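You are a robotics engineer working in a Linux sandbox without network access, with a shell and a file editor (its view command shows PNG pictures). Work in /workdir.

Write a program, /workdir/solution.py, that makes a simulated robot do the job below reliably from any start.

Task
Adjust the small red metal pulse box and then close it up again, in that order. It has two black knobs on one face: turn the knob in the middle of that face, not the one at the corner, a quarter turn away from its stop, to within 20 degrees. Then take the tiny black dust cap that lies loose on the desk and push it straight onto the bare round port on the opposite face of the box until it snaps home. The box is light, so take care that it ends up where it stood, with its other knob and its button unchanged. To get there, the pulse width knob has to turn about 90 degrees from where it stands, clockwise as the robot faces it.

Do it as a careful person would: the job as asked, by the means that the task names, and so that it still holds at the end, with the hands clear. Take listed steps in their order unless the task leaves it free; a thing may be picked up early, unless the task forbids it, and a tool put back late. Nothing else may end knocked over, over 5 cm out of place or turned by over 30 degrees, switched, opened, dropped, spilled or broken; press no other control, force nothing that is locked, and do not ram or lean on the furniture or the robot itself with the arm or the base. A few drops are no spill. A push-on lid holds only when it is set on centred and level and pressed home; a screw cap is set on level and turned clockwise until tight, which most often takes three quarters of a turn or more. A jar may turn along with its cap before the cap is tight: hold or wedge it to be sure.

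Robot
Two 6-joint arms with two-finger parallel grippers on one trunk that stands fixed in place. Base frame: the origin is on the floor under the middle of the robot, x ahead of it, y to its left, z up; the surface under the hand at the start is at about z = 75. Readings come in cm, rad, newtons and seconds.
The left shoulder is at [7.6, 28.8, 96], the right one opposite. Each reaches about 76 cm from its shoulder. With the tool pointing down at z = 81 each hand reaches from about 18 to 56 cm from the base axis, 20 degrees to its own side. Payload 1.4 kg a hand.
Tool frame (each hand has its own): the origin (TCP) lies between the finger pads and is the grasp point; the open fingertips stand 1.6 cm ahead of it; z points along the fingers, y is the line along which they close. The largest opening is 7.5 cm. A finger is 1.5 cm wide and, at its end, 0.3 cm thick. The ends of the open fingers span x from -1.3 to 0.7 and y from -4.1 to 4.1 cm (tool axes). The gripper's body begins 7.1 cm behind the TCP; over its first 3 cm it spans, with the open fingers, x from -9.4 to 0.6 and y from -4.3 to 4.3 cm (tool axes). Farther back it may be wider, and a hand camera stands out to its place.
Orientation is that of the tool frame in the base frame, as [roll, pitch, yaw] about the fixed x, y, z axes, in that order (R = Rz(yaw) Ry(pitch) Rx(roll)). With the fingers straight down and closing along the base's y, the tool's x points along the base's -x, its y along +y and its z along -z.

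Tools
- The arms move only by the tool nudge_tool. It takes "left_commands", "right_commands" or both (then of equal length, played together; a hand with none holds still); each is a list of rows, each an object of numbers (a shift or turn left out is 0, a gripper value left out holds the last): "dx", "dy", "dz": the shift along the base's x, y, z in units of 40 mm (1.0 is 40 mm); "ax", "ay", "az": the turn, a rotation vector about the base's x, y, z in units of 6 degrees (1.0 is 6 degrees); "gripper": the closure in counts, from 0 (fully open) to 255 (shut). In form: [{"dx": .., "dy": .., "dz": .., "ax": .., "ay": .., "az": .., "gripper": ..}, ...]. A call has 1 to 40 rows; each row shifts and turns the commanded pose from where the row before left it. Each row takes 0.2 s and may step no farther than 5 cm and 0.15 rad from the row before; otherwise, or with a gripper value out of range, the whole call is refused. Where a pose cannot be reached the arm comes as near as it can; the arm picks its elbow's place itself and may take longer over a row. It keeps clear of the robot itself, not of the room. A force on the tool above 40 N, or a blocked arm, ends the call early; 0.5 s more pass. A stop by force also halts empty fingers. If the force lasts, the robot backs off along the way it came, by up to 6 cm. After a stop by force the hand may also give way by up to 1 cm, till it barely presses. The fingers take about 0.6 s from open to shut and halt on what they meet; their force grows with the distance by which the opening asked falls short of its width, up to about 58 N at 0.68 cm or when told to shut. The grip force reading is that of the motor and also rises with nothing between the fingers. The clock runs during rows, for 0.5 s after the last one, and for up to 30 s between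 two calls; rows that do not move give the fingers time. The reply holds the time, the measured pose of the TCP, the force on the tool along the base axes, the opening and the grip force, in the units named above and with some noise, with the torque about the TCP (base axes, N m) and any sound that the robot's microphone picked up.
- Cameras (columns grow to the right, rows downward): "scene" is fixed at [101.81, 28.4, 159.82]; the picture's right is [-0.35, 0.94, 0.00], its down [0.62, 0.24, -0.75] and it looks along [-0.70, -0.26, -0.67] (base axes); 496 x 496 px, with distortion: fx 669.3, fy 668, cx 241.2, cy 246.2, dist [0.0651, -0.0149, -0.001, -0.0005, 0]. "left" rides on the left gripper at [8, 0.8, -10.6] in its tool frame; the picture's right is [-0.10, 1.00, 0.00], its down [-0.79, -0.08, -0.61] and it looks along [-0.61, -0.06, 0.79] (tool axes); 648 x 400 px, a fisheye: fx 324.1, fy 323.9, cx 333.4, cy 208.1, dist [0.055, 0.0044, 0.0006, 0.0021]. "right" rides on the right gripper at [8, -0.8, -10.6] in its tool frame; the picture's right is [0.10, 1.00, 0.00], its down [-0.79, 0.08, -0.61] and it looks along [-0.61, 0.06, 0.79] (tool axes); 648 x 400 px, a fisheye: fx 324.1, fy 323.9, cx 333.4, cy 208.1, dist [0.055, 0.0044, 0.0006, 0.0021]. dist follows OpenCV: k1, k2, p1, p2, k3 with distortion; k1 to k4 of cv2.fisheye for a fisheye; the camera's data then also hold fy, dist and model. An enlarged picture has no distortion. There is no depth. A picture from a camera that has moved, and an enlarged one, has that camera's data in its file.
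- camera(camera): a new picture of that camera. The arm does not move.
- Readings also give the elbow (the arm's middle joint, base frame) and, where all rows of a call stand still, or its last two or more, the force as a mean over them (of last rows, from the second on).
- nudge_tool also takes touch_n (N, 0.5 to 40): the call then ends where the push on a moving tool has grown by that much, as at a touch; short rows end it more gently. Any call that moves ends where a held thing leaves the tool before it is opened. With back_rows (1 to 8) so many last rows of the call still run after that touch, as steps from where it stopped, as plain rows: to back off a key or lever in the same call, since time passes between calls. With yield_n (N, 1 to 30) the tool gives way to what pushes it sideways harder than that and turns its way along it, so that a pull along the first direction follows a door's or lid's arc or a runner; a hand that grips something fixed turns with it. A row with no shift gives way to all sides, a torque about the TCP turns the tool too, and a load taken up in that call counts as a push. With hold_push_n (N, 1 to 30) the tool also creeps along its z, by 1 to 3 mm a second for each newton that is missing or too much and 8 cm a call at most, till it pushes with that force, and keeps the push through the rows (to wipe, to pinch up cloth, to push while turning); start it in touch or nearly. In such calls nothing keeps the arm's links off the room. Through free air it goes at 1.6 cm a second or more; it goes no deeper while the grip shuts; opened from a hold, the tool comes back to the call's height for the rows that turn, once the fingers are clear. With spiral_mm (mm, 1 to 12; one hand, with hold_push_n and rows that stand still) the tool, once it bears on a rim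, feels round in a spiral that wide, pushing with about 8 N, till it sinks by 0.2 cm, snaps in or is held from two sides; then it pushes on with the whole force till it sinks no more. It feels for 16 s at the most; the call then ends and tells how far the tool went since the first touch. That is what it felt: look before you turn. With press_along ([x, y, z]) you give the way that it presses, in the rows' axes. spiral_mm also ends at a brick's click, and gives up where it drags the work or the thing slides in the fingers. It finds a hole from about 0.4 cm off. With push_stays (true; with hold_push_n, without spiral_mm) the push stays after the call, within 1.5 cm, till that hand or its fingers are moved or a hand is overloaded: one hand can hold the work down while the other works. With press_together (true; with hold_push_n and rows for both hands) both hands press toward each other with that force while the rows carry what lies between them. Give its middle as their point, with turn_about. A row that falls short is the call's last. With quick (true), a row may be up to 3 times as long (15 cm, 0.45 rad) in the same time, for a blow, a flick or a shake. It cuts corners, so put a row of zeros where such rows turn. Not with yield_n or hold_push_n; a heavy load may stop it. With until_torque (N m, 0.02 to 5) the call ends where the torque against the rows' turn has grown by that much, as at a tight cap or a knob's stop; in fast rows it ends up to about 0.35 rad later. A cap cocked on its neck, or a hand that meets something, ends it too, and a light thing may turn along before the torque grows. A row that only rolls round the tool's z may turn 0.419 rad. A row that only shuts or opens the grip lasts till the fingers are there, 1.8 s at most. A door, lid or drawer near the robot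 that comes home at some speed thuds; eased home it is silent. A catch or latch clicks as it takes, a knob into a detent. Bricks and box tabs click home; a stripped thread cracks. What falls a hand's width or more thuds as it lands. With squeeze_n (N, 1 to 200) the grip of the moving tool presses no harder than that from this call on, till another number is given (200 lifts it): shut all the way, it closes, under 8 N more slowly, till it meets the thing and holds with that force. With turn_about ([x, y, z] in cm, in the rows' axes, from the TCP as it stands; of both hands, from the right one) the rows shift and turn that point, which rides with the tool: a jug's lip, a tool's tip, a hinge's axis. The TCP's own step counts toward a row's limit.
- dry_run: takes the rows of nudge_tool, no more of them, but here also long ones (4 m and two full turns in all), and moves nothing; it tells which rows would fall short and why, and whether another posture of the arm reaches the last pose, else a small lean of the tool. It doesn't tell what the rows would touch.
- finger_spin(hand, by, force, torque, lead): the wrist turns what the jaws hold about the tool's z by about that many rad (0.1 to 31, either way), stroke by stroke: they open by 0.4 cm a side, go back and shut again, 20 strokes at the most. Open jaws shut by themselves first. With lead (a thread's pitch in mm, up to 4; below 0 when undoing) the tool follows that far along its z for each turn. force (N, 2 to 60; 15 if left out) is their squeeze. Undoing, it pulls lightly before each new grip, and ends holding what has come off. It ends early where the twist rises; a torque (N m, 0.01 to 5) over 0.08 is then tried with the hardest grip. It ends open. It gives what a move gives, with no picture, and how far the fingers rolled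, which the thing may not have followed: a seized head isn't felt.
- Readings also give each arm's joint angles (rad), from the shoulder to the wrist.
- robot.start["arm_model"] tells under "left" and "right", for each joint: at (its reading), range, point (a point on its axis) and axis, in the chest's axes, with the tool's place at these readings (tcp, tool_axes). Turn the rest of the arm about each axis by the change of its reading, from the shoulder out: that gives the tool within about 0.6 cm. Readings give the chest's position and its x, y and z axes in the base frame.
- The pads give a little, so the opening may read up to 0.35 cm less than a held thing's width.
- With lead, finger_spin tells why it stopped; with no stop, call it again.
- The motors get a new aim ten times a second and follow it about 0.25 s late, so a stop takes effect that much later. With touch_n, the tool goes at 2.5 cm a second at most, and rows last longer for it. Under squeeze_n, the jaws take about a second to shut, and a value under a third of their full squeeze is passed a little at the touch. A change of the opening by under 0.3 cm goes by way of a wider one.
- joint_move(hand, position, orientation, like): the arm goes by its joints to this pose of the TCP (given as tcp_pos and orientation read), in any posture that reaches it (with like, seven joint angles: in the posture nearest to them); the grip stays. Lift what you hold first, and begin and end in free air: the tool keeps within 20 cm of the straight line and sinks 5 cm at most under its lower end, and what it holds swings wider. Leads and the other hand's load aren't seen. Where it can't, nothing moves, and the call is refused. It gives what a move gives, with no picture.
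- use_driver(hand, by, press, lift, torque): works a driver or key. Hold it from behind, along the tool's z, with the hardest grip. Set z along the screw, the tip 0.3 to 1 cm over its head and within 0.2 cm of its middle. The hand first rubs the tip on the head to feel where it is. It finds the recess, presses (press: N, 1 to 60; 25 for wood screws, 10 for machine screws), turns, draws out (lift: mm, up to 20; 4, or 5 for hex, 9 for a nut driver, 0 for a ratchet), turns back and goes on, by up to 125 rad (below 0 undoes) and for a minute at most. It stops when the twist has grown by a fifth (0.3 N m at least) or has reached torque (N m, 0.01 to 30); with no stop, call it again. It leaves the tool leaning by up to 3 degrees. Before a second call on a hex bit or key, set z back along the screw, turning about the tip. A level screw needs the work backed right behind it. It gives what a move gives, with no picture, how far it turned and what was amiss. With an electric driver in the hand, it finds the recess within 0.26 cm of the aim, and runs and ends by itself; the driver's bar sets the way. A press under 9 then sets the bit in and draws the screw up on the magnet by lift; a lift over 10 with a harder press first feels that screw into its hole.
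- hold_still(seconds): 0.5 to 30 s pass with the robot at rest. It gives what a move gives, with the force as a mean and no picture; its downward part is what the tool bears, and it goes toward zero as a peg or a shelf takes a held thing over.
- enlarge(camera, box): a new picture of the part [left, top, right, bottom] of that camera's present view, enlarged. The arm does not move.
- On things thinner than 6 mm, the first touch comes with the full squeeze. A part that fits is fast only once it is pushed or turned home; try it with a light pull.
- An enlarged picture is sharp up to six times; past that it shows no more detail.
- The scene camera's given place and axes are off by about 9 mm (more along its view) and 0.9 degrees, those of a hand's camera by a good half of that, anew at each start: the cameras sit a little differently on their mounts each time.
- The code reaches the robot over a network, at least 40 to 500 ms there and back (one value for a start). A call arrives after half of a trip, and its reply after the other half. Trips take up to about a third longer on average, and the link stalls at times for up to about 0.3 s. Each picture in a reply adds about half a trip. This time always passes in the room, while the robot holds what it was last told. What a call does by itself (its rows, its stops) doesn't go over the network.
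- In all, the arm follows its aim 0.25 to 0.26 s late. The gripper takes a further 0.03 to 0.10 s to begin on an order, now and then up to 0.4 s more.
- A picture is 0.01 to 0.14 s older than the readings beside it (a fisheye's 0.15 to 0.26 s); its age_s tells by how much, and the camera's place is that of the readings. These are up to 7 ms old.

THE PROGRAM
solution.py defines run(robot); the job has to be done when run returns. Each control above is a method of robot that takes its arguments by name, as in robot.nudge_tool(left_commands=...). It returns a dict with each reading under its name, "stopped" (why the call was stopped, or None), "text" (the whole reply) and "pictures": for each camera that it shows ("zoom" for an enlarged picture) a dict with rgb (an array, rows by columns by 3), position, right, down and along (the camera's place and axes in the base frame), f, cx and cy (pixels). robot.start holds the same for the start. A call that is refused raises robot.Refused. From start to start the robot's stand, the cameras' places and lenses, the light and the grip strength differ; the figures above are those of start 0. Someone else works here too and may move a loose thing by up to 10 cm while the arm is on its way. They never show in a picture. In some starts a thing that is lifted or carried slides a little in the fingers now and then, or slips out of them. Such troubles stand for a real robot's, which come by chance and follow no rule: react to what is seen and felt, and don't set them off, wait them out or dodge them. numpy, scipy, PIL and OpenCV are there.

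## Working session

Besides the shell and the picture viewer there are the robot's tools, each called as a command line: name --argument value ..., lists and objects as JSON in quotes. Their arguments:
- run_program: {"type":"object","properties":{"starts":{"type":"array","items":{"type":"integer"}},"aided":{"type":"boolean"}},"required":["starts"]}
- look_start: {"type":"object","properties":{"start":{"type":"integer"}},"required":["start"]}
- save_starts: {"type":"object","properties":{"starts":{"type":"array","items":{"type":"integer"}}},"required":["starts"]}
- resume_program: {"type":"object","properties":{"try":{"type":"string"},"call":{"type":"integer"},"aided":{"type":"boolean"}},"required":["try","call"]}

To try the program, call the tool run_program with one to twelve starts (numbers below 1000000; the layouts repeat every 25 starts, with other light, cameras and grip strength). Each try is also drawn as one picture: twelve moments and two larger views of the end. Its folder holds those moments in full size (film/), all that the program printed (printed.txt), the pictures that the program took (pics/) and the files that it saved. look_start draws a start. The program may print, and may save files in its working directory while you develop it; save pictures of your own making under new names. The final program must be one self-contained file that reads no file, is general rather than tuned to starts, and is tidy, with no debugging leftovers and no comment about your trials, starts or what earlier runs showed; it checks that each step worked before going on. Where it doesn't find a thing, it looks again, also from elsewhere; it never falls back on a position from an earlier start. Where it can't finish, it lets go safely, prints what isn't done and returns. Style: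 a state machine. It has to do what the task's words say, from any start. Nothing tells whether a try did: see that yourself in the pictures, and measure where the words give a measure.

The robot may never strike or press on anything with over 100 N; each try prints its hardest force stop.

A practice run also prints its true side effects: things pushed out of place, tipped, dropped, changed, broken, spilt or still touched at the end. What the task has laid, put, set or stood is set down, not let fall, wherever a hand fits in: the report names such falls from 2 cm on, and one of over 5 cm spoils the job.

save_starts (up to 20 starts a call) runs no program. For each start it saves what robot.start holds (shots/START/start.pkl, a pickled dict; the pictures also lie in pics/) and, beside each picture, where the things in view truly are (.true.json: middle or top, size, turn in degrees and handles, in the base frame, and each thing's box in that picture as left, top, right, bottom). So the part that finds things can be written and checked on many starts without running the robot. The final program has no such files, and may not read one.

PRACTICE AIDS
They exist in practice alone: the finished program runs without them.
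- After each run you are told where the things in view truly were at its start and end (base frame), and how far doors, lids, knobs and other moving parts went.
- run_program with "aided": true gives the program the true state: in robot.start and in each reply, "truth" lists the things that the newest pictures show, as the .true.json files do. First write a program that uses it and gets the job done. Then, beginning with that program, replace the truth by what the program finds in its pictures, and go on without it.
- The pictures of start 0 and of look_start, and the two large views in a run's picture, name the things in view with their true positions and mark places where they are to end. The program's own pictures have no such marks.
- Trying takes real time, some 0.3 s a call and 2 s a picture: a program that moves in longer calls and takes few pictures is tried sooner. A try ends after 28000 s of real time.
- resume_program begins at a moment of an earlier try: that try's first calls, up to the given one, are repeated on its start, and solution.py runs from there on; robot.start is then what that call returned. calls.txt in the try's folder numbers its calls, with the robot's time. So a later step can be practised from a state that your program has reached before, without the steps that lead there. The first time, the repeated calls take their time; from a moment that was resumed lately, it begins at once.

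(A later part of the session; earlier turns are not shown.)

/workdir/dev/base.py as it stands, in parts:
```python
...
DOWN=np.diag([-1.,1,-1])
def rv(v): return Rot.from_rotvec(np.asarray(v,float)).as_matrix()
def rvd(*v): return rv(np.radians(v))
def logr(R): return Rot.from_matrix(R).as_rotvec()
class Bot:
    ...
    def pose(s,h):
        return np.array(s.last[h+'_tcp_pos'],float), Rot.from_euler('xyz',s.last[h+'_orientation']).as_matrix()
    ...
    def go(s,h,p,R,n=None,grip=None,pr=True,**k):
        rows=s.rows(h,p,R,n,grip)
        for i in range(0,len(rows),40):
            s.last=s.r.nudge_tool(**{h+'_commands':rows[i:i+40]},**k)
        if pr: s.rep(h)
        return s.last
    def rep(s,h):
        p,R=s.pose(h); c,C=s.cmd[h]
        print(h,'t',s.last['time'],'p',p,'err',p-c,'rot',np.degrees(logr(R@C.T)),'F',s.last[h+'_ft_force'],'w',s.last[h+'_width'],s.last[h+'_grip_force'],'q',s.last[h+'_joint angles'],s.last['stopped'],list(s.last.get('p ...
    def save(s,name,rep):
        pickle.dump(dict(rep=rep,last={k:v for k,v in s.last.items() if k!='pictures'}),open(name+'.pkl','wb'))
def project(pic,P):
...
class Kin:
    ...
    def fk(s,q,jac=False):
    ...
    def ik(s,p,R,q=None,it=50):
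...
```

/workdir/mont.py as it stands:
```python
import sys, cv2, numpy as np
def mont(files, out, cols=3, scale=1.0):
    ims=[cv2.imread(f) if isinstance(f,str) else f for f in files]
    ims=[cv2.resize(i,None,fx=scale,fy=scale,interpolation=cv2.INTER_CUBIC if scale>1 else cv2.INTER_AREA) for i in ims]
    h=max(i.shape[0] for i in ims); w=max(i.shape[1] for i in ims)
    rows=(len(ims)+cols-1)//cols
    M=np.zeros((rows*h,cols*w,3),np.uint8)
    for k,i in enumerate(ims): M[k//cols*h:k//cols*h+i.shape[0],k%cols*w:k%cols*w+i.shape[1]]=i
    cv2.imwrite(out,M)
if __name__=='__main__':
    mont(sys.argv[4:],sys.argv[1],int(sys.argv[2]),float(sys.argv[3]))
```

View /workdir/v/a.png

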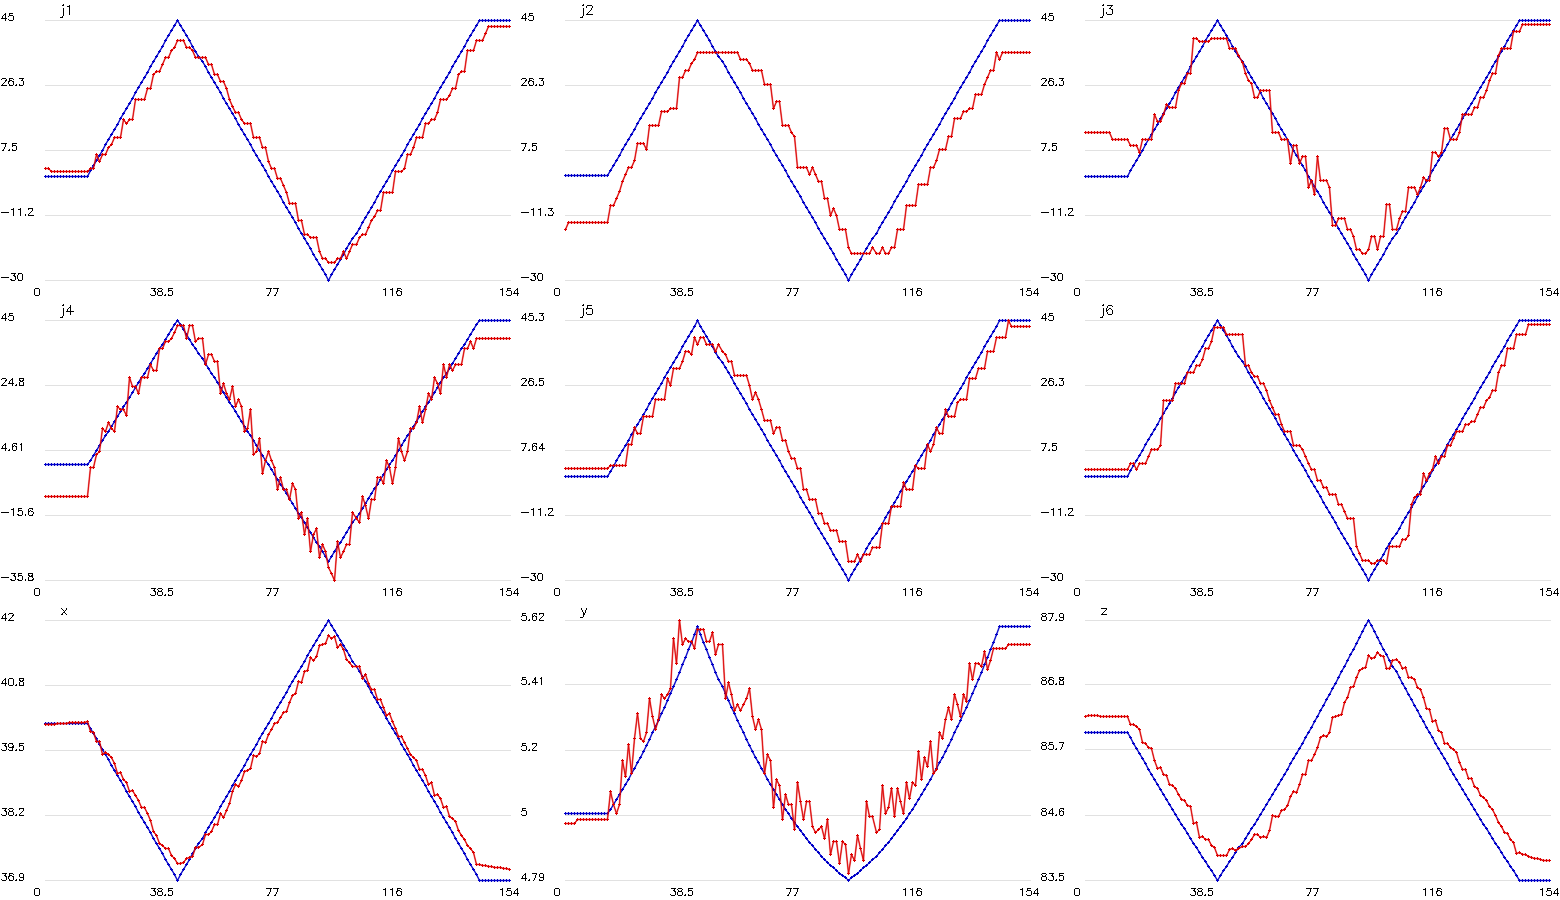

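View /workdir/v/b.png

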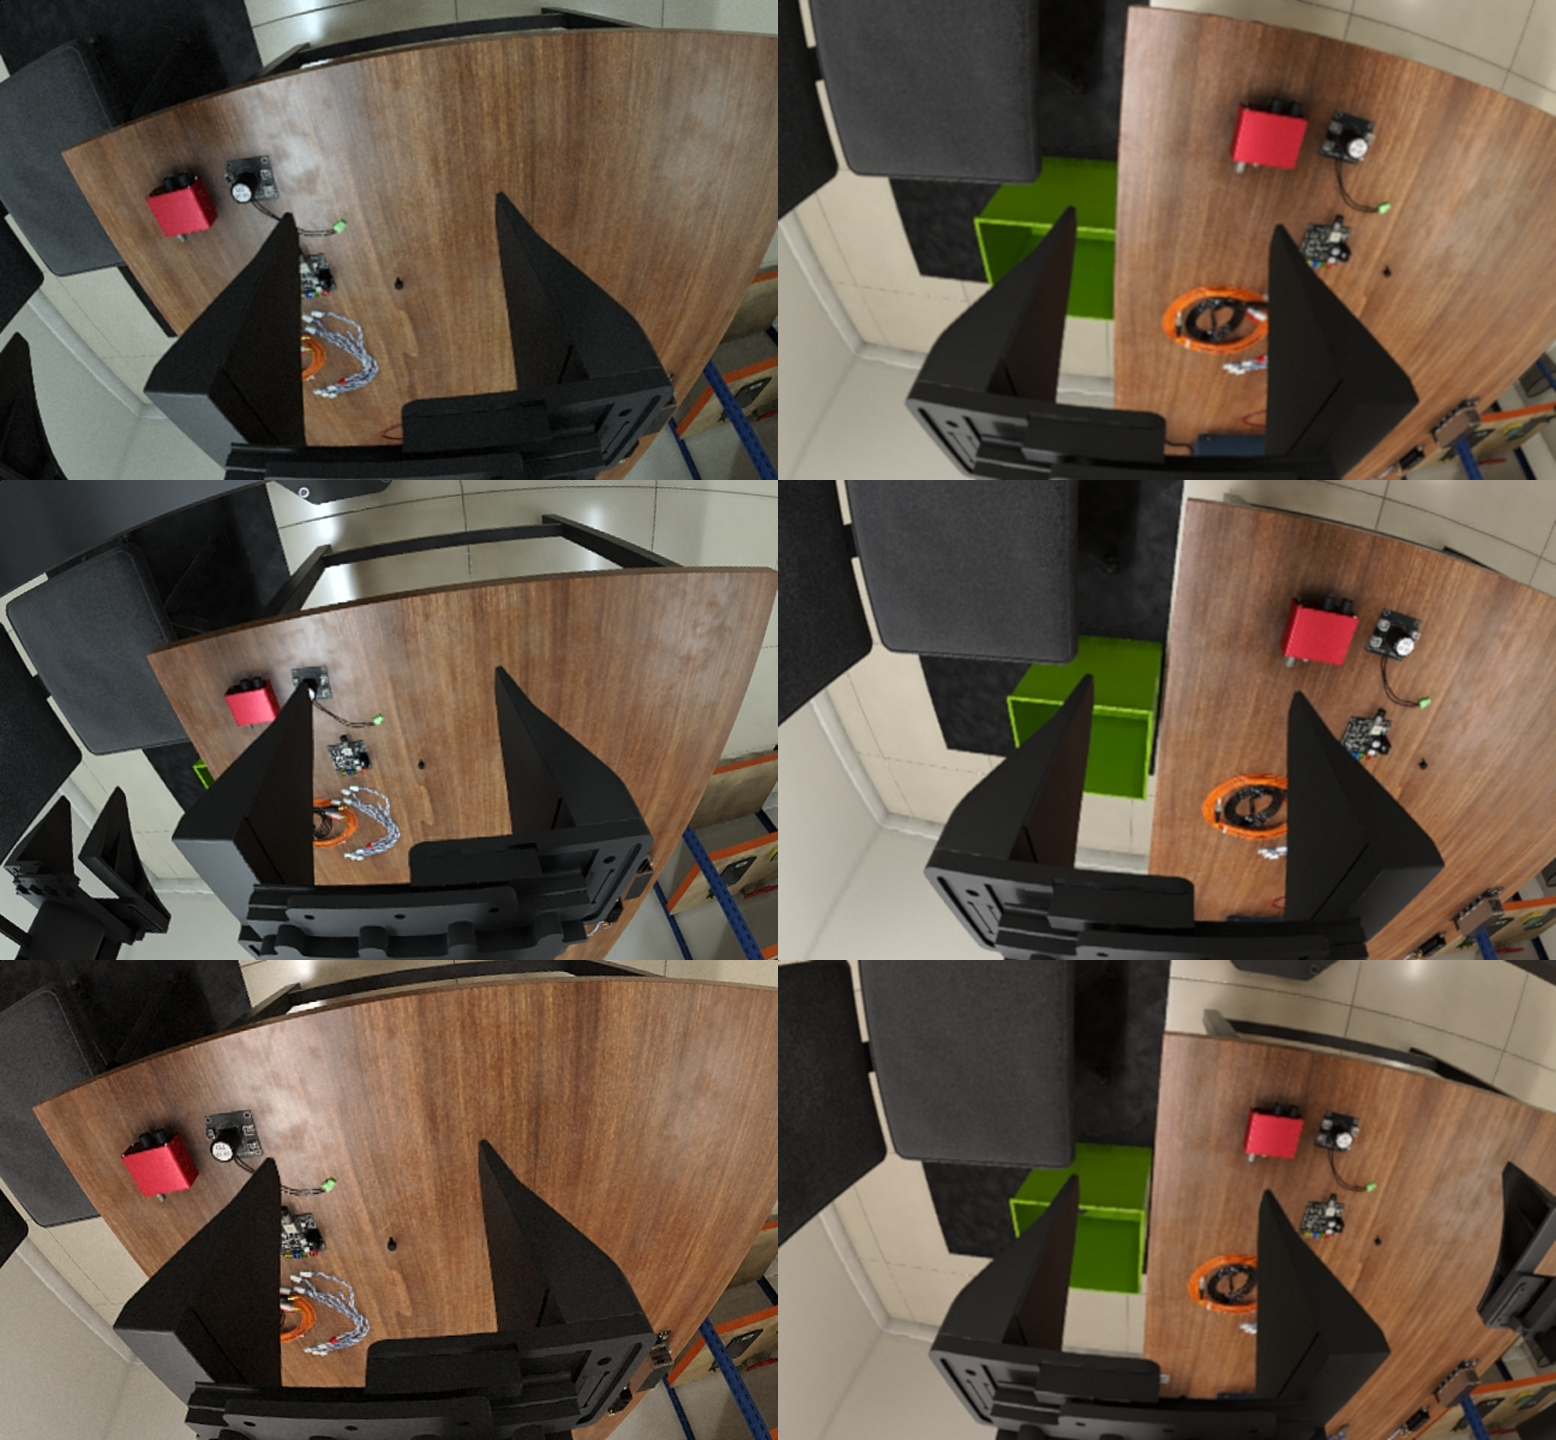

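```bash
cd /workdir; ls runs/005_start0/pics; rm v/b.png; python3 - <<'E'
import pickle,cv2
from mont import mont
ims=[pickle.load(open(f'runs/005_start0/{n}.pkl','rb'))['rep']['pictures'][c]['rgb'][...,::-1].copy() for n,c in(('f0','left'),('f1','right'))]
mont(ims,'v/b.png',2,1.0)
E
```

```text
000_left.json
000_left.png
000_right.json
000_right.png
000_scene.json
000_scene.png
186_left.json
186_left.png
187_right.json
187_right.png
```

View /workdir/v/b.png

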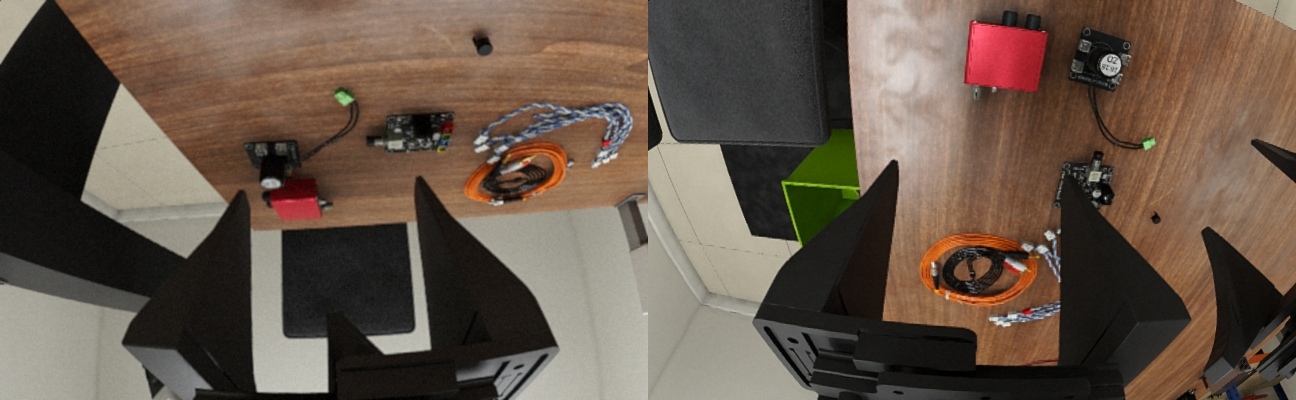

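```bash
cd /workdir; cat >> dev/base.py <<'E'
def zoomto(b,cam,P,half,name=None):
    r=b.r.camera(camera=cam); pic=r['pictures'][cam]
    u,v=project(pic,P)[0]; H,W=pic['rgb'].shape[:2]
    u=np.clip(u,half,W-half); v=np.clip(v,half,H-half)
    z=b.r.enlarge(camera=cam,box=[int(u-half),int(v-half),int(u+half),int(v+half)])
    if name: b.save(name,z); b.save(name+'_full',r)
    return z['pictures']['zoom']
def settle(b,h,p,R,tol=0.06,n=6,**k):
    for i in range(n):
        pp,RR=b.pose(h); e=p-pp; w=logr(R@RR.T)
        if np.linalg.norm(e)<tol and np.linalg.norm(w)<0.02: break
        c,C=b.cmd[h]; b.go(h,c+e,rv(w)@C,pr=False,**k)
    b.rep(h)
E
cat > dev/e4.py <<'E'
def run(robot):
    b=Bot(robot)
    b.go('right',[30,-25,95],DOWN)
    cam=robot.start['pictures']['scene']['position']
    p=np.array([36,9,82.])
    d=cam-p; el=np.degrees(np.arctan2(d[2],np.hypot(d[0],d[1]))); az=np.degrees(np.arctan2(d[1],d[0]))
    print(el,az)
    R=rvd(0,0,az)@rvd(0,-el*0.6,0)@rvd(0,0,-90)@DOWN
    b.go('left',p+[0,0,4],R,grip=255); b.go('left',p,R); 
    zoomto(b,'scene',p-R[:,2]*1,45,'side')
    zoomto(b,'scene',p-R[:,2]*8,150,'side_all')
    zoomto(b,'left',b.pose('left')[0],50,'shut')
    R=rvd(0,0,az)@rvd(0,-el*0.9,0)@DOWN
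    b.go('left',p+[0,0,2],R,grip=210)
    zoomto(b,'scene',p+[0,0,2]-R[:,2]*1,45,'back')
    zoomto(b,'scene',p-R[:,2]*8,150,'back_all')
    zoomto(b,'left',b.pose('left')[0],50,'w13')
E
cat dev/base.py dev/e4.py > solution.py
cat > show.py <<'E'
import sys,pickle,cv2
from mont import mont
# usage: show.py out cols scale rundir names...
out,cols,sc,d=sys.argv[1],int(sys.argv[2]),float(sys.argv[3]),sys.argv[4]
ims=[]
for n in sys.argv[5:]:
    P=pickle.load(open(f'{d}/{n}.pkl','rb'))['rep']['pictures']
    im=list(P.values())[0]['rgb'][...,::-1].copy()
    im=(255*(im/255.)**0.7).astype('uint8')
    cv2.putText(im,n,(5,18),0,0.6,(0,255,255)); ims.append(im)
mont(ims,out,cols,sc)
E
```

```text
(no output)
```

run_program --starts '[18]' --aided true

```text
start 18: the program ran to its end; ended at 13 s after 16 calls; force stops 0; side effects: none; picture: runs/006_start18/film.png
truly, at the start (base frame, cm): pulse width knob middle [35.8, -8.0, 76.2], turned to 0.0 degrees (shut 0.0, open 270.0); pulse box fibre port middle [41.3, -9.8, 76.2], turned 90.0 degrees; red pulse box middle [38.5, -8.1, 76.1], turned 0.0 degrees; pulse box power button middle [41.0, -8.5, 76.2], slid to -0.0 (shut 0.0, open 0.2); pulse rate knob middle [35.9, -6.4, 76.2], turned to 0.0 degrees (shut 0.0, open 270.0); green plug middle [44.0, 5.9, 75.3], turned -143.0 degrees; gate transformer board middle [37.9, -0.7, 76.4], turned -5.0 degrees; transformer wire middle [42.6, 1.5, 75.3]; transformer wire middle [42.8, 1.4, 75.3]; pulse box dust cap middle [52.0, 10.0, 75.5], turned 180.0 degrees; driver dust cap middle [46.0, 1.2, 75.8], turned -89.0 degrees; driver board middle [49.5, 1.0, 76.0], turned 1.0 degrees; 4A gate lead plug middle [54.8, 0.3, 75.3], turned 160.0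 degrees; 3A gate lead plug middle [55.3, -1.0, 75.3], turned 137.0 degrees; audio jack plug middle [57.9, -3.5, 76.0], turned -5.0 degrees; white phono tail middle [59.4, -7.6, 75.5]
truly, at the end (base frame, cm): pulse width knob middle [35.8, -8.0, 76.2], turned to 0.0 degrees (shut 0.0, open 270.0); pulse box fibre port middle [41.3, -9.8, 76.2], turned 90.0 degrees; green plug middle [44.0, 5.9, 75.3], turned -143.0 degrees; gate transformer board middle [37.9, -0.7, 76.4], turned -5.0 degrees; transformer wire middle [42.6, 1.5, 75.3]; transformer wire middle [42.8, 1.4, 75.3]; driver dust cap middle [46.0, 1.2, 75.8], turned -89.0 degrees; pulse box dust cap middle [52.0, 10.0, 75.5], turned 180.0 degrees; driver board middle [49.5, 1.0, 76.0], turned 1.0 degrees; pulse rate knob middle [35.9, -6.4, 76.2], turned to 0.0 degrees (shut 0.0, open 270.0); red pulse box middle [38.5, -8.1, 76.1], turned 0.0 degrees; pulse box power button middle [41.0, -8.5, 76.2], slid to -0.0 (shut 0.0, open 0.2); 4A gate lead plug middle [54.8, 0.3, 75.3], turned 160.0 degrees; 3A gate lead plug middle [55.3, -1.0, 75.3], turned 137.0 degrees; number 4 gate lead middle [64.0, 2.7, 75.2]; driver power lead middle [64.2, 2.8, 75.2]
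truly, parts that move: pulse width knob turns from 0 (shut) to 270 (open) degrees: 0 at the start, 0 to 0 on the way, 0 at the end; pulse box power button slides from 0 (shut) to 2 (open) mm: -0 at the start, -0 to -0 on the way, -0 at the end; pulse rate knob turns from 0 (shut) to 270 (open) degrees: 0 at the start, 0 to 0 on the way, 0 at the end
right t 1.8 p [ 30.29 -24.82  94.84] err [ 0.29  0.18 -0.16] rot [ 0.206 -0.229 -0.091] F [3.3, 1.6, 0.6] w 7.5 0.0 q [0.176, 0.079, 0.0, 1.869, 1.19, 1.567, 0.178] None []
35.83538622517711 -8.991918806177456
left t 5.5 p [36.1   9.18 85.76] err [ 0.1   0.18 -0.24] rot [0.057 0.378 0.81 ] F [4.2, -4.7, -1.2] w 0.0 39.9 q [0.801, 0.307, 0.0, 2.037, 0.503, 1.792, -0.946] None []
left t 6.5 p [36.19  8.94 82.45] err [ 0.19 -0.06  0.45] rot [-0.873 -0.408  0.699] F [0.3, 0.2, 3.3] w 0.0 39.5 q [0.805, 0.375, 0.0, 2.103, 0.347, 1.792, -0.944] None []
left t 11.4 p [35.81  8.86 83.68] err [-0.19 -0.14 -0.32] rot [ 0.601  0.475 -0.576] F [0.9, -1.0, 0.4] w 1.3 0.1 q [0.689, 0.244, 0.0, 2.201, 0.206, 1.841, 0.45] None []
```

```bash
cd /workdir; python3 show.py v/a.png 3 0.85 runs/006_start18 side side_all shut back back_all w13
```

```text
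(no output)
```

View /workdir/v/a.png

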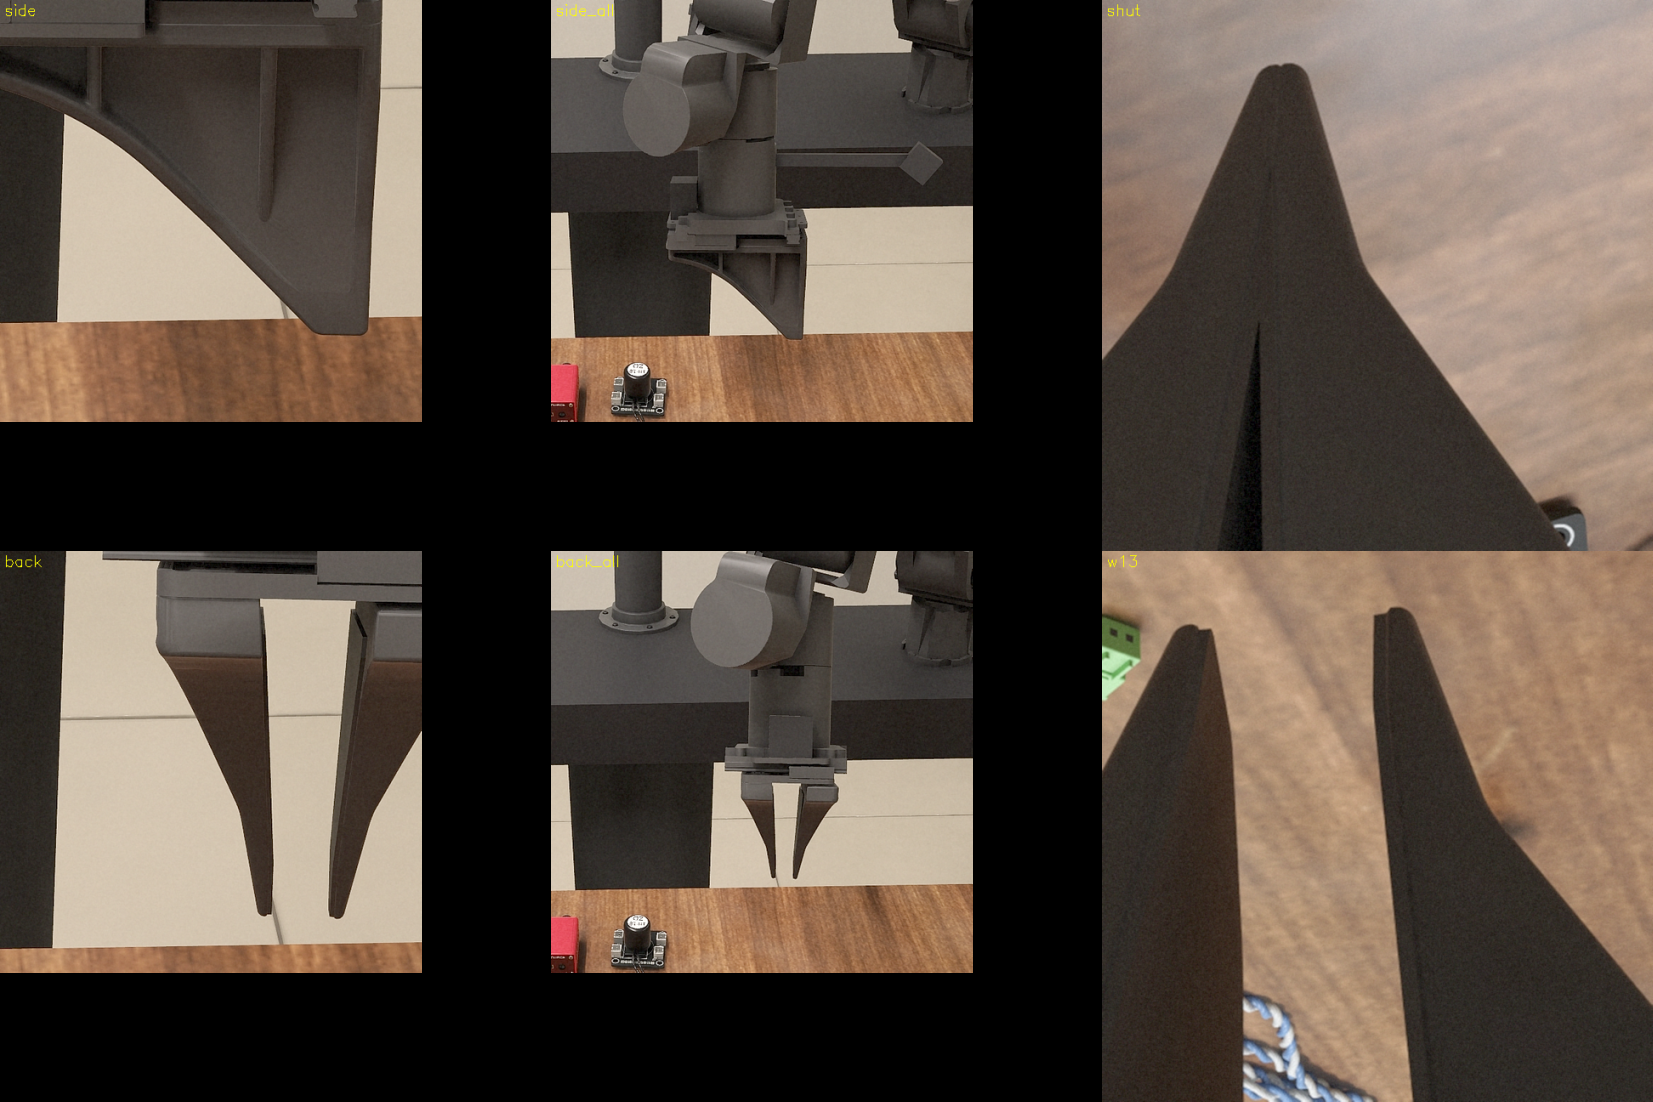

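```bash
cd /workdir; cat > an.py <<'E'
import sys; sys.path.insert(0,'dev')
from base import *
st=pickle.load(open('shots/0/start.pkl','rb'))
K={h:Kin(st,h) for h in('left','right')}
print(np.degrees(K['left'].rng).round().tolist())
def show(h,p,R,q0=None):
    q,e=K[h].ik(p,R,q0); m=np.minimum(q-K[h].rng[:,0],K[h].rng[:,1]-q).min()
    return f'{np.degrees(q).round().astype(int)} m{np.degrees(m):.0f}'+(' FAIL' if e>0.01 else '')
for home in ([33.5,-8.1],[38.5,-13.1],[38.5,-8.1]):
  for tau in (35,):
    for az in (90,105,120,135):
      c=np.r_[home,80.]
      B=rvd(0,0,az-180)@rvd(0,tau,0)
      # left: z = +xB, x = +yB
      L=B@np.array([[0,1,0],[0,0,1],[1,0,0.]]).T
      k=c+B@[-4,0,0]
      print(home,tau,az,'knob R',show('right',c+B@[0,0,.85],B@DOWN),'L',show('left',k,L@rvd(0,0,-23)),show('left',k,L@rvd(0,0,23)))
      B=rvd(0,0,az)@rvd(0,-tau,0)
      k=c+B@[5,-1.7,0]
      L1=B@np.array([[0,1,0],[0,0,-1],[-1,0,0.]]).T; L2=L1@rvd(0,0,180)
      print('      port R',show('right',c+B@[0,0,.85],B@DOWN),'L',show('left',k,L1),show('left',k,L2))
E
python3 an.py
```

```text
[[-148.0, 173.0], [-88.0, 118.0], [2.0, 175.0], [-88.0, 88.0], [2.0, 178.0], [-118.0, 118.0]]
[33.5, -8.1] 35 90 knob R [ 17  25 135   9  57 110] m8 L [ 43  26 135 -26  53 -98] m20 [ 41  30 139 -32  52 213] m-95
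      port R [ 29  19 127  15  60 -55] m48 L [ 31  37 114  -8  46  47] m44 [  39   27  135  -25   51 -125] m-7
[33.5, -8.1] 35 105 knob R [ 16  32 122  26  55  91] m27 L [ 51  25 141 -38  70 -82] m34 [ 49  30 146 -47  69 231] m-113
      port R [ 28  23 120  28  56 -74] m44 L [ 34  31 130 -28  57  63] m45 [  47   25  144  -40   67 -107] m11
[33.5, -8.1] 35 120 knob R [ 16  39 108  42  56  74] m44 L [ 59  25 141 -41  89 -68] m34 [  59   30  146  -52   89 -114] m4
      port R [ 28  29 111  41  55 -92] m26 L [ 39  27 141 -41  73  78] m34 [ 56  25 146 -46  87 -92] m26
[33.5, -8.1] 35 135 knob R [18 47 94 57 59 58] m31 L [ 66  27 137 -37 107 -55] m38 [  67   32  141  -46  108 -100] m18
      port R [  28   34  103   54   57 -110] m8 L [ 48  25 147 -46  92  92] m26 [ 65  26 142 -42 106 -78] m33
[38.5, -13.1] 35 90 knob R [  6  32 122  22  55  97] m21 L [ 44  36 117 -17  54 -98] m20 [ 42  39 120 -23  52 214] m-96
      port R [ 18  25 118  25  57 -69] m49 L [33 48 93  0 47 49] m45 [  40   37  117  -16   51 -124] m-6
[38.5, -13.1] 35 105 knob R [  6  39 108  39  55  79] m39 L [ 50  34 123 -29  69 -82] m36 [ 48  37 128 -37  68 231] m-113
      port R [ 17  30 110  39  55 -87] m31 L [ 36  41 111 -19  59  65] m53 [  47   34  125  -31   67 -107] m11
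[38.5, -13.1] 35 120 knob R [ 7 47 93 55 58 63] m33 L [ 56  34 124 -33  87 -69] m49 [  56   37  129  -41   87 -115] m3
      port R [  18   35  101   53   56 -105] m13 L [ 40  36 123 -32  74  79] m39 [ 54  33 128 -36  85 -94] m24
[38.5, -13.1] 35 135 knob R [10 55 78 69 62 49] m19 L [ 62  36 119 -29 104 -57] m56 [  63   39  124  -37  105 -102] m16
      port R [  18   41   92   65   59 -121] m-3 L [ 47  33 129 -37  92  91] m27 [ 61  35 125 -34 103 -81] m37
[38.5, -8.1] 35 90 knob R [ 14  32 122  17  56 107] m11 L [  38   31  125  -17   50 -103] m15 [ 35  35 128 -22  48 208] m-90
      port R [ 25  27 115  21  59 -60] m57 L [ 28  44 100   2  44  43] m42 [  34   32  124  -15   47 -130] m-12
[38.5, -8.1] 35 105 knob R [ 14  39 107  34  55  88] m30 L [ 44  29 132 -32  65 -86] m32 [ 42  33 137 -40  64 227] m-109
      port R [ 25  32 106  35  56 -78] m40 L [ 30  37 118 -20  55  60] m53 [  41   29  134  -33   62 -111] m7
[38.5, -8.1] 35 120 knob R [14 48 92 51 56 71] m37 L [ 51  29 134 -37  83 -72] m41 [  51   33  139  -47   83 -118] m-0
      port R [ 25  37  97  50  55 -97] m21 L [ 34  32 130 -34  69  75] m43 [ 49  29 138 -41  81 -97] m21
[38.5, -8.1] 35 135 knob R [16 56 75 67 60 56] m21 L [ 58  30 131 -35 101 -59] m44 [  59   34  136  -44  101 -105] m13
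      port R [  25   43   87   63   57 -114] m4 L [ 41  29 138 -42  87  88] m30 [ 57  29 136 -40 100 -83] m35
```

```bash
cd /workdir
cat >> dev/base.py <<'E'
class Bot2:
    """relative moves: target - measured"""
    def __init__(s,robot):
        s.r=robot; s.last=robot.start; s.K={h:Kin(robot.start,h) for h in('left','right')}
    pose=Bot.pose; save=Bot.save
    def q(s,h): return np.array(s.last[h+'_joint angles'])[[0,1,3,4,5,6]]
    def play(s,h,poses,grip=None,**k):
        rows=[]
        for (p0,R0),(p1,R1) in zip(poses,poses[1:]):
            row=dict(zip(('dx','dy','dz','ax','ay','az'),map(float,np.r_[(p1-p0)/4,np.degrees(logr(R1@R0.T))/6])))
            if grip is not None: row['gripper']=grip
            rows.append(row)
        for i in range(0,len(rows),40):
            s.last=s.r.nudge_tool(**{h+'_commands':rows[i:i+40]},**k)
            if s.last['stopped']: print('STOP',s.last['stopped']); break
        s.extra()
    def extra(s):
        known=('time','left_','right_','chest','left joints','right joints')
        for l in s.last['text'].split('\n'):
            if not l.startswith(known): print('   >>',l[:300])
    def go(s,h,p,R,step=2.0,ang=0.1,**k):
        p0,R0=s.pose(h); d=np.asarray(p)-p0; w=logr(R@R0.T)
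        n=int(max(1,np.ceil(np.linalg.norm(d)/step),np.ceil(np.linalg.norm(w)/ang)))
        s.play(h,[(p0+d*t,rv(w*t)@R0) for t in np.linspace(0,1,n+1)],**k)
    def goj(s,h,p,R,**k):
        K=s.K[h]; q0=K.ik(*s.pose(h),s.q(h))[0]; q1,e=K.ik(p,R,(K.at+q0)/2)
        n=int(max(1,np.ceil(np.abs(q1-q0).sum()/0.12)))
        s.play(h,[K.fk(q0+(q1-q0)*t) for t in np.linspace(0,1,n+1)],**k)
    def grip(s,h,g,**k):
        s.last=s.r.nudge_tool(**{h+'_commands':[{'gripper':int(g)}]},**k); s.extra()
    def settle(s,h,p,R,tol=0.08,n=8,**k):
        for i in range(n):
            pp,RR=s.pose(h)
            if np.linalg.norm(p-pp)<tol and np.linalg.norm(logr(R@RR.T))<0.02: break
            s.go(h,p,R,**k)
        s.rep(h,p,R,i)
    def rep(s,h,c,C,tag=''):
        p,R=s.pose(h)
        print(h,tag,'t',s.last['time'],'p',p,'err',p-c,'rot',np.degrees(logr(R@C.T)).round(1),'F',s.last[h+'_ft_force'],'w',s.last[h+'_width'],s.last[h+'_grip_force'],'q',np.degrees(s.q(h)).round().astype(int))
    def truth(s,*names):
        for t in s.last.get('truth',[]):
            if any(n in t['name'] for n in names): print('   T',{k:v for k,v in t.items() if k in('name','centre','yaw','tilt','now','axis')})
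E
cat > dev/e5.py <<'E'
def run(robot):
    b=Bot2(robot)
    T={t['name']:t for t in robot.start['truth']}
    box=np.array(T['red pulse box']['centre']); cap=box+[13.5,18.1,-.6]
    b.go('left',[32,20,93],DOWN)
    b.go('right',box+[-.3,0,7],DOWN); b.settle('right',box+[-.3,0,7],DOWN,0.2)
    zoomto(b,'right',box,100,'top')
    b.settle('right',box+[-.3,0,3.5],DOWN,0.2)
    zoomto(b,'right',box,115,'top2')
    b.settle('right',box+[-.3,0,1.0],DOWN,0.2,touch_n=8)
    b.grip('right',255)
    zoomto(b,'right',box,115,'held')
    b.go('right',box+[-.3,0,5],DOWN)
    c=np.r_[box[:2],80.]
    G=np.array([-.3,0,1.0])
    B=rvd(0,0,120-180)@rvd(0,35,0)@rvd(-8,0,0)
    b.goj('right',c+B@G,B@DOWN); b.settle('right',c+B@G,B@DOWN,0.2)
    zoomto(b,'right',c,115,'k_r0')
    L=B@np.array([[0,1,0],[0,0,1],[1,0,0.]]).T@rvd(0,0,-22)
    b.goj('left',c+B@[-14,0,0],L,grip=190)
    b.settle('left',c+B@[-9,0,0],L,0.2)
    zoomto(b,'left',c,115,'k_l1')
    b.settle('left',c+B@[-6.2,0,0],L,0.2,touch_n=5)
    zoomto(b,'left',c,115,'k_l2')
    zoomto(b,'right',c+B@[-1.5,0,0],115,'k_r2')
    zoomto(b,'scene',c,100,'k_s')
    for roll in (0,45):
      print(robot.dry_run(left_commands=[dict(zip(('dx','dy','dz'),map(float,L[:,2]*0.5/4)))]*6+[dict(zip(('ax','ay','az'),map(float,L[:,2]*roll/6/5)))]*5)['text'][:600])
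    b.go('left',c+B@[-14,0,0],L)
    B=rvd(0,0,120)@rvd(0,-35,0)
    b.goj('right',c+[0,0,2],DOWN)
    b.goj('right',c+B@G,B@DOWN); b.settle('right',c+B@G,B@DOWN,0.2)
    L=B@np.array([[0,-1,0],[0,0,1],[-1,0,0.]]).T
    b.goj('left',c+B@[14,-1.7,0],L,grip=224)
    b.settle('left',c+B@[9,-1.7,0],L,0.2)
    zoomto(b,'left',c,115,'p_l1')
    b.settle('left',c+B@[6.5,-1.7,0],L,0.2,touch_n=5)
    zoomto(b,'left',c,115,'p_l2')
    zoomto(b,'right',c+B@[1.5,0,0],115,'p_r2')
    zoomto(b,'scene',c,100,'p_s')
    print(robot.dry_run(left_commands=[dict(zip(('dx','dy','dz'),map(float,L[:,2]*0.5/4)))]*6)['text'][:600])
    b.go('left',c+B@[14,-1.7,0],L)
    b.goj('right',c+[0,0,1],DOWN)
    b.settle('right',box+[-.3,0,2],DOWN,0.2)
    b.go('right',box+[-.3,0,0],DOWN,touch_n=5); b.rep('right',box,DOWN)
    b.grip('right',0)
    b.go('right',box+[-.3,0,9],DOWN)
E
cat dev/base.py dev/e5.py > solution.py
```

```text
(no output)
```

run_program --starts '[1]' --aided true

```text
start 1: the program ran to its end; ended at 62 s after 57 calls; force stops 0; side effects: none; picture: runs/007_start1/film.png
truly, at the start (base frame, cm): pulse width knob middle [35.8, -13.0, 76.2], turned to 0.0 degrees (shut 0.0, open 270.0); pulse box fibre port middle [41.3, -14.8, 76.2], turned 90.0 degrees; red pulse box middle [38.5, -13.1, 76.1], turned 0.0 degrees; pulse box power button middle [41.0, -13.5, 76.2], slid to -0.0 (shut 0.0, open 0.2); pulse rate knob middle [35.9, -11.4, 76.2], turned to 0.0 degrees (shut 0.0, open 270.0); green plug middle [44.0, 0.9, 75.3], turned -143.0 degrees; gate transformer board middle [37.9, -5.7, 76.4], turned -5.0 degrees; transformer wire middle [42.6, -3.5, 75.3]; transformer wire middle [42.8, -3.6, 75.3]; driver dust cap middle [46.0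, -3.8, 75.8], turned -88.0 degrees; pulse box dust cap middle [52.0, 5.0, 75.5], turned -180.0 degrees; driver board middle [49.5, -4.0, 76.0], turned 2.0 degrees; 3A gate lead plug middle [55.3, -6.0, 75.3], turned 137.0 degrees; white phono tail middle [59.4, -12.6, 75.5]; audio jack plug middle [57.9, -8.4, 76.0], turned -5.0 degrees; 4A gate lead plug middle [54.8, -4.7, 75.3], turned 160.0 degrees
truly, at the end (base frame, cm): pulse width knob middle [35.8, -13.0, 76.2], turned to 0.0 degrees (shut 0.0, open 270.0); pulse box fibre port middle [41.3, -14.7, 76.2], turned 90.0 degrees; red pulse box middle [38.5, -13.0, 76.1], turned 0.0 degrees; pulse rate knob middle [35.8, -11.4, 76.2], turned to 0.0 degrees (shut 0.0, open 270.0); pulse box power button middle [41.0, -13.4, 76.2], slid to -0.0 (shut 0.0, open 0.2); gate transformer board middle [37.9, -5.7, 76.4], turned -5.0 degrees; transformer wire middle [42.6, -3.5, 75.3]; transformer wire middle [42.8, -3.6, 75.3]; driver dust cap middle [46.0, -3.8, 75.8], turned -88.0 degrees; green plug middle [44.0, 0.9, 75.3], turned -143.0 degrees; driver board middle [49.5, -4.0, 76.0], turned 2.0 degrees; 3A gate lead plug middle [55.3, -6.0, 75.3], turned 137.0 degrees; 4A gate lead plug middle [54.8, -4.7, 75.3], turned 160.0 degrees; pulse box dust cap middle [52.0, 5.0, 75.5], turned -180.0 degrees; 1A gate lead plug middle [57.1, -8.0, 75.3], turned 155.0 degrees; audio jack plug middle [57.9, -8.4, 76.0], turned -5.0 degrees
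truly, parts that move: pulse width knob turns from 0 (shut) to 270 (open) degrees: 0 at the start, 0 to 0 on the way, 0 at the end; pulse box power button slides from 0 (shut) to 2 (open) mm: -0 at the start, -0 to -0 on the way, -0 at the end; pulse rate knob turns from 0 (shut) to 270 (open) degrees: 0 at the start, 0 to 0 on the way, 0 at the end
right 1 t 5.0 p [ 38.21 -12.98  83.13] err [0.01 0.12 0.03] rot [-0.1 -0.   0.1] F [-3.1, -3.5, 0.5] w 7.5 0.1 q [25 36 92 52 90 25]
right 2 t 7.0 p [ 38.14 -13.1   79.42] err [-0.06  0.   -0.18] rot [-0.1  0.1 -0.1] F [-3.3, -0.8, 1.7] w 7.5 0.0 q [25 39 96 45 90 25]
right 1 t 8.7 p [ 38.25 -13.07  77.24] err [0.05 0.03 0.14] rot [-0.1  0.  -0.1] F [-0.1, -0.2, 0.9] w 7.5 0.1 q [25 42 97 41 90 25]
right 2 t 17.4 p [ 38.68 -13.34  80.9 ] err [-0.102 -0.031 -0.083] rot [-0.2  0.4 -0.3] F [2.2, 0.3, 0.6] w 5.26 59.2 q [ 9 53 82 67 61 61]
left 2 t 27.6 p [34.84 -6.81 85.08] err [ 0.026 -0.095 -0.082] rot [-0.3 -0.1 -0. ] F [-1.9, 3.5, 2.2] w 1.88 0.1 q [ 55  23 133 -30  86 -63]
left 2 t 30.2 p [36.04 -8.74 83.62] err [ 0.079 -0.038  0.064] rot [-0.1 -0.1  0.2] F [-0.2, 2.5, 1.8] w 1.88 0.2 q [ 56  29 127 -31  87 -63]
every row is in reach
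every row is in reach
right 0 t 42.9 p [ 38.87 -13.85  80.5 ] err [-0.04  -0.04  -0.147] rot [-0.3  0.9  0.3] F [4.6, 1.8, -2.9] w 5.26 58.9 q [  17   36   99   54   56 -106]
left 2 t 46.8 p [36.38 -5.89 85.27] err [ 0.094 -0.025  0.108] rot [-0.2 -0.4 -0.2] F [-2.8, 3.4, 1.2] w 0.97 0.1 q [ 53  24 136 -36  84 -94]
left 1 t 48.6 p [37.19 -7.54 83.65] err [-0.12   0.099 -0.078] rot [ 0.2 -0.1 -0. ] F [-1.5, 3.3, 2.2] w 0.97 0.0 q [ 54  30 131 -36  85 -94]
every row is in reach
right 2 t 58.8 p [ 38.09 -13.07  78.02] err [-0.11  0.03 -0.08] rot [-0.3 -0.2 -0.1] F [0.2, 0.7, 1.5] w 5.26 58.9 q [25 41 97 43 90 25]
STOP stopped in row 1 (right hand): the force on the tool changed by as much as was asked; the commanded pose now lies on the row's line, as far along as the tool got
   >> stopped in row 1 (right hand): the force on the tool changed by as much as was asked; the commanded pose now lies on the row's line, as far along as the tool got
right  t 60.1 p [ 38.18 -13.03  77.24] err [-0.32  0.07  1.14] rot [ 0.  -0.2 -0.2] F [-0.5, 1.2, -0.4] w 5.26 58.4 q [25 42 97 41 90 25]
```

```bash
cd /workdir; python3 show.py v/a.png 3 0.8 runs/007_start1 held k_l2 k_r2 k_s p_l1 p_l2 p_r2 p_s top2
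```

```text
(no output)
```

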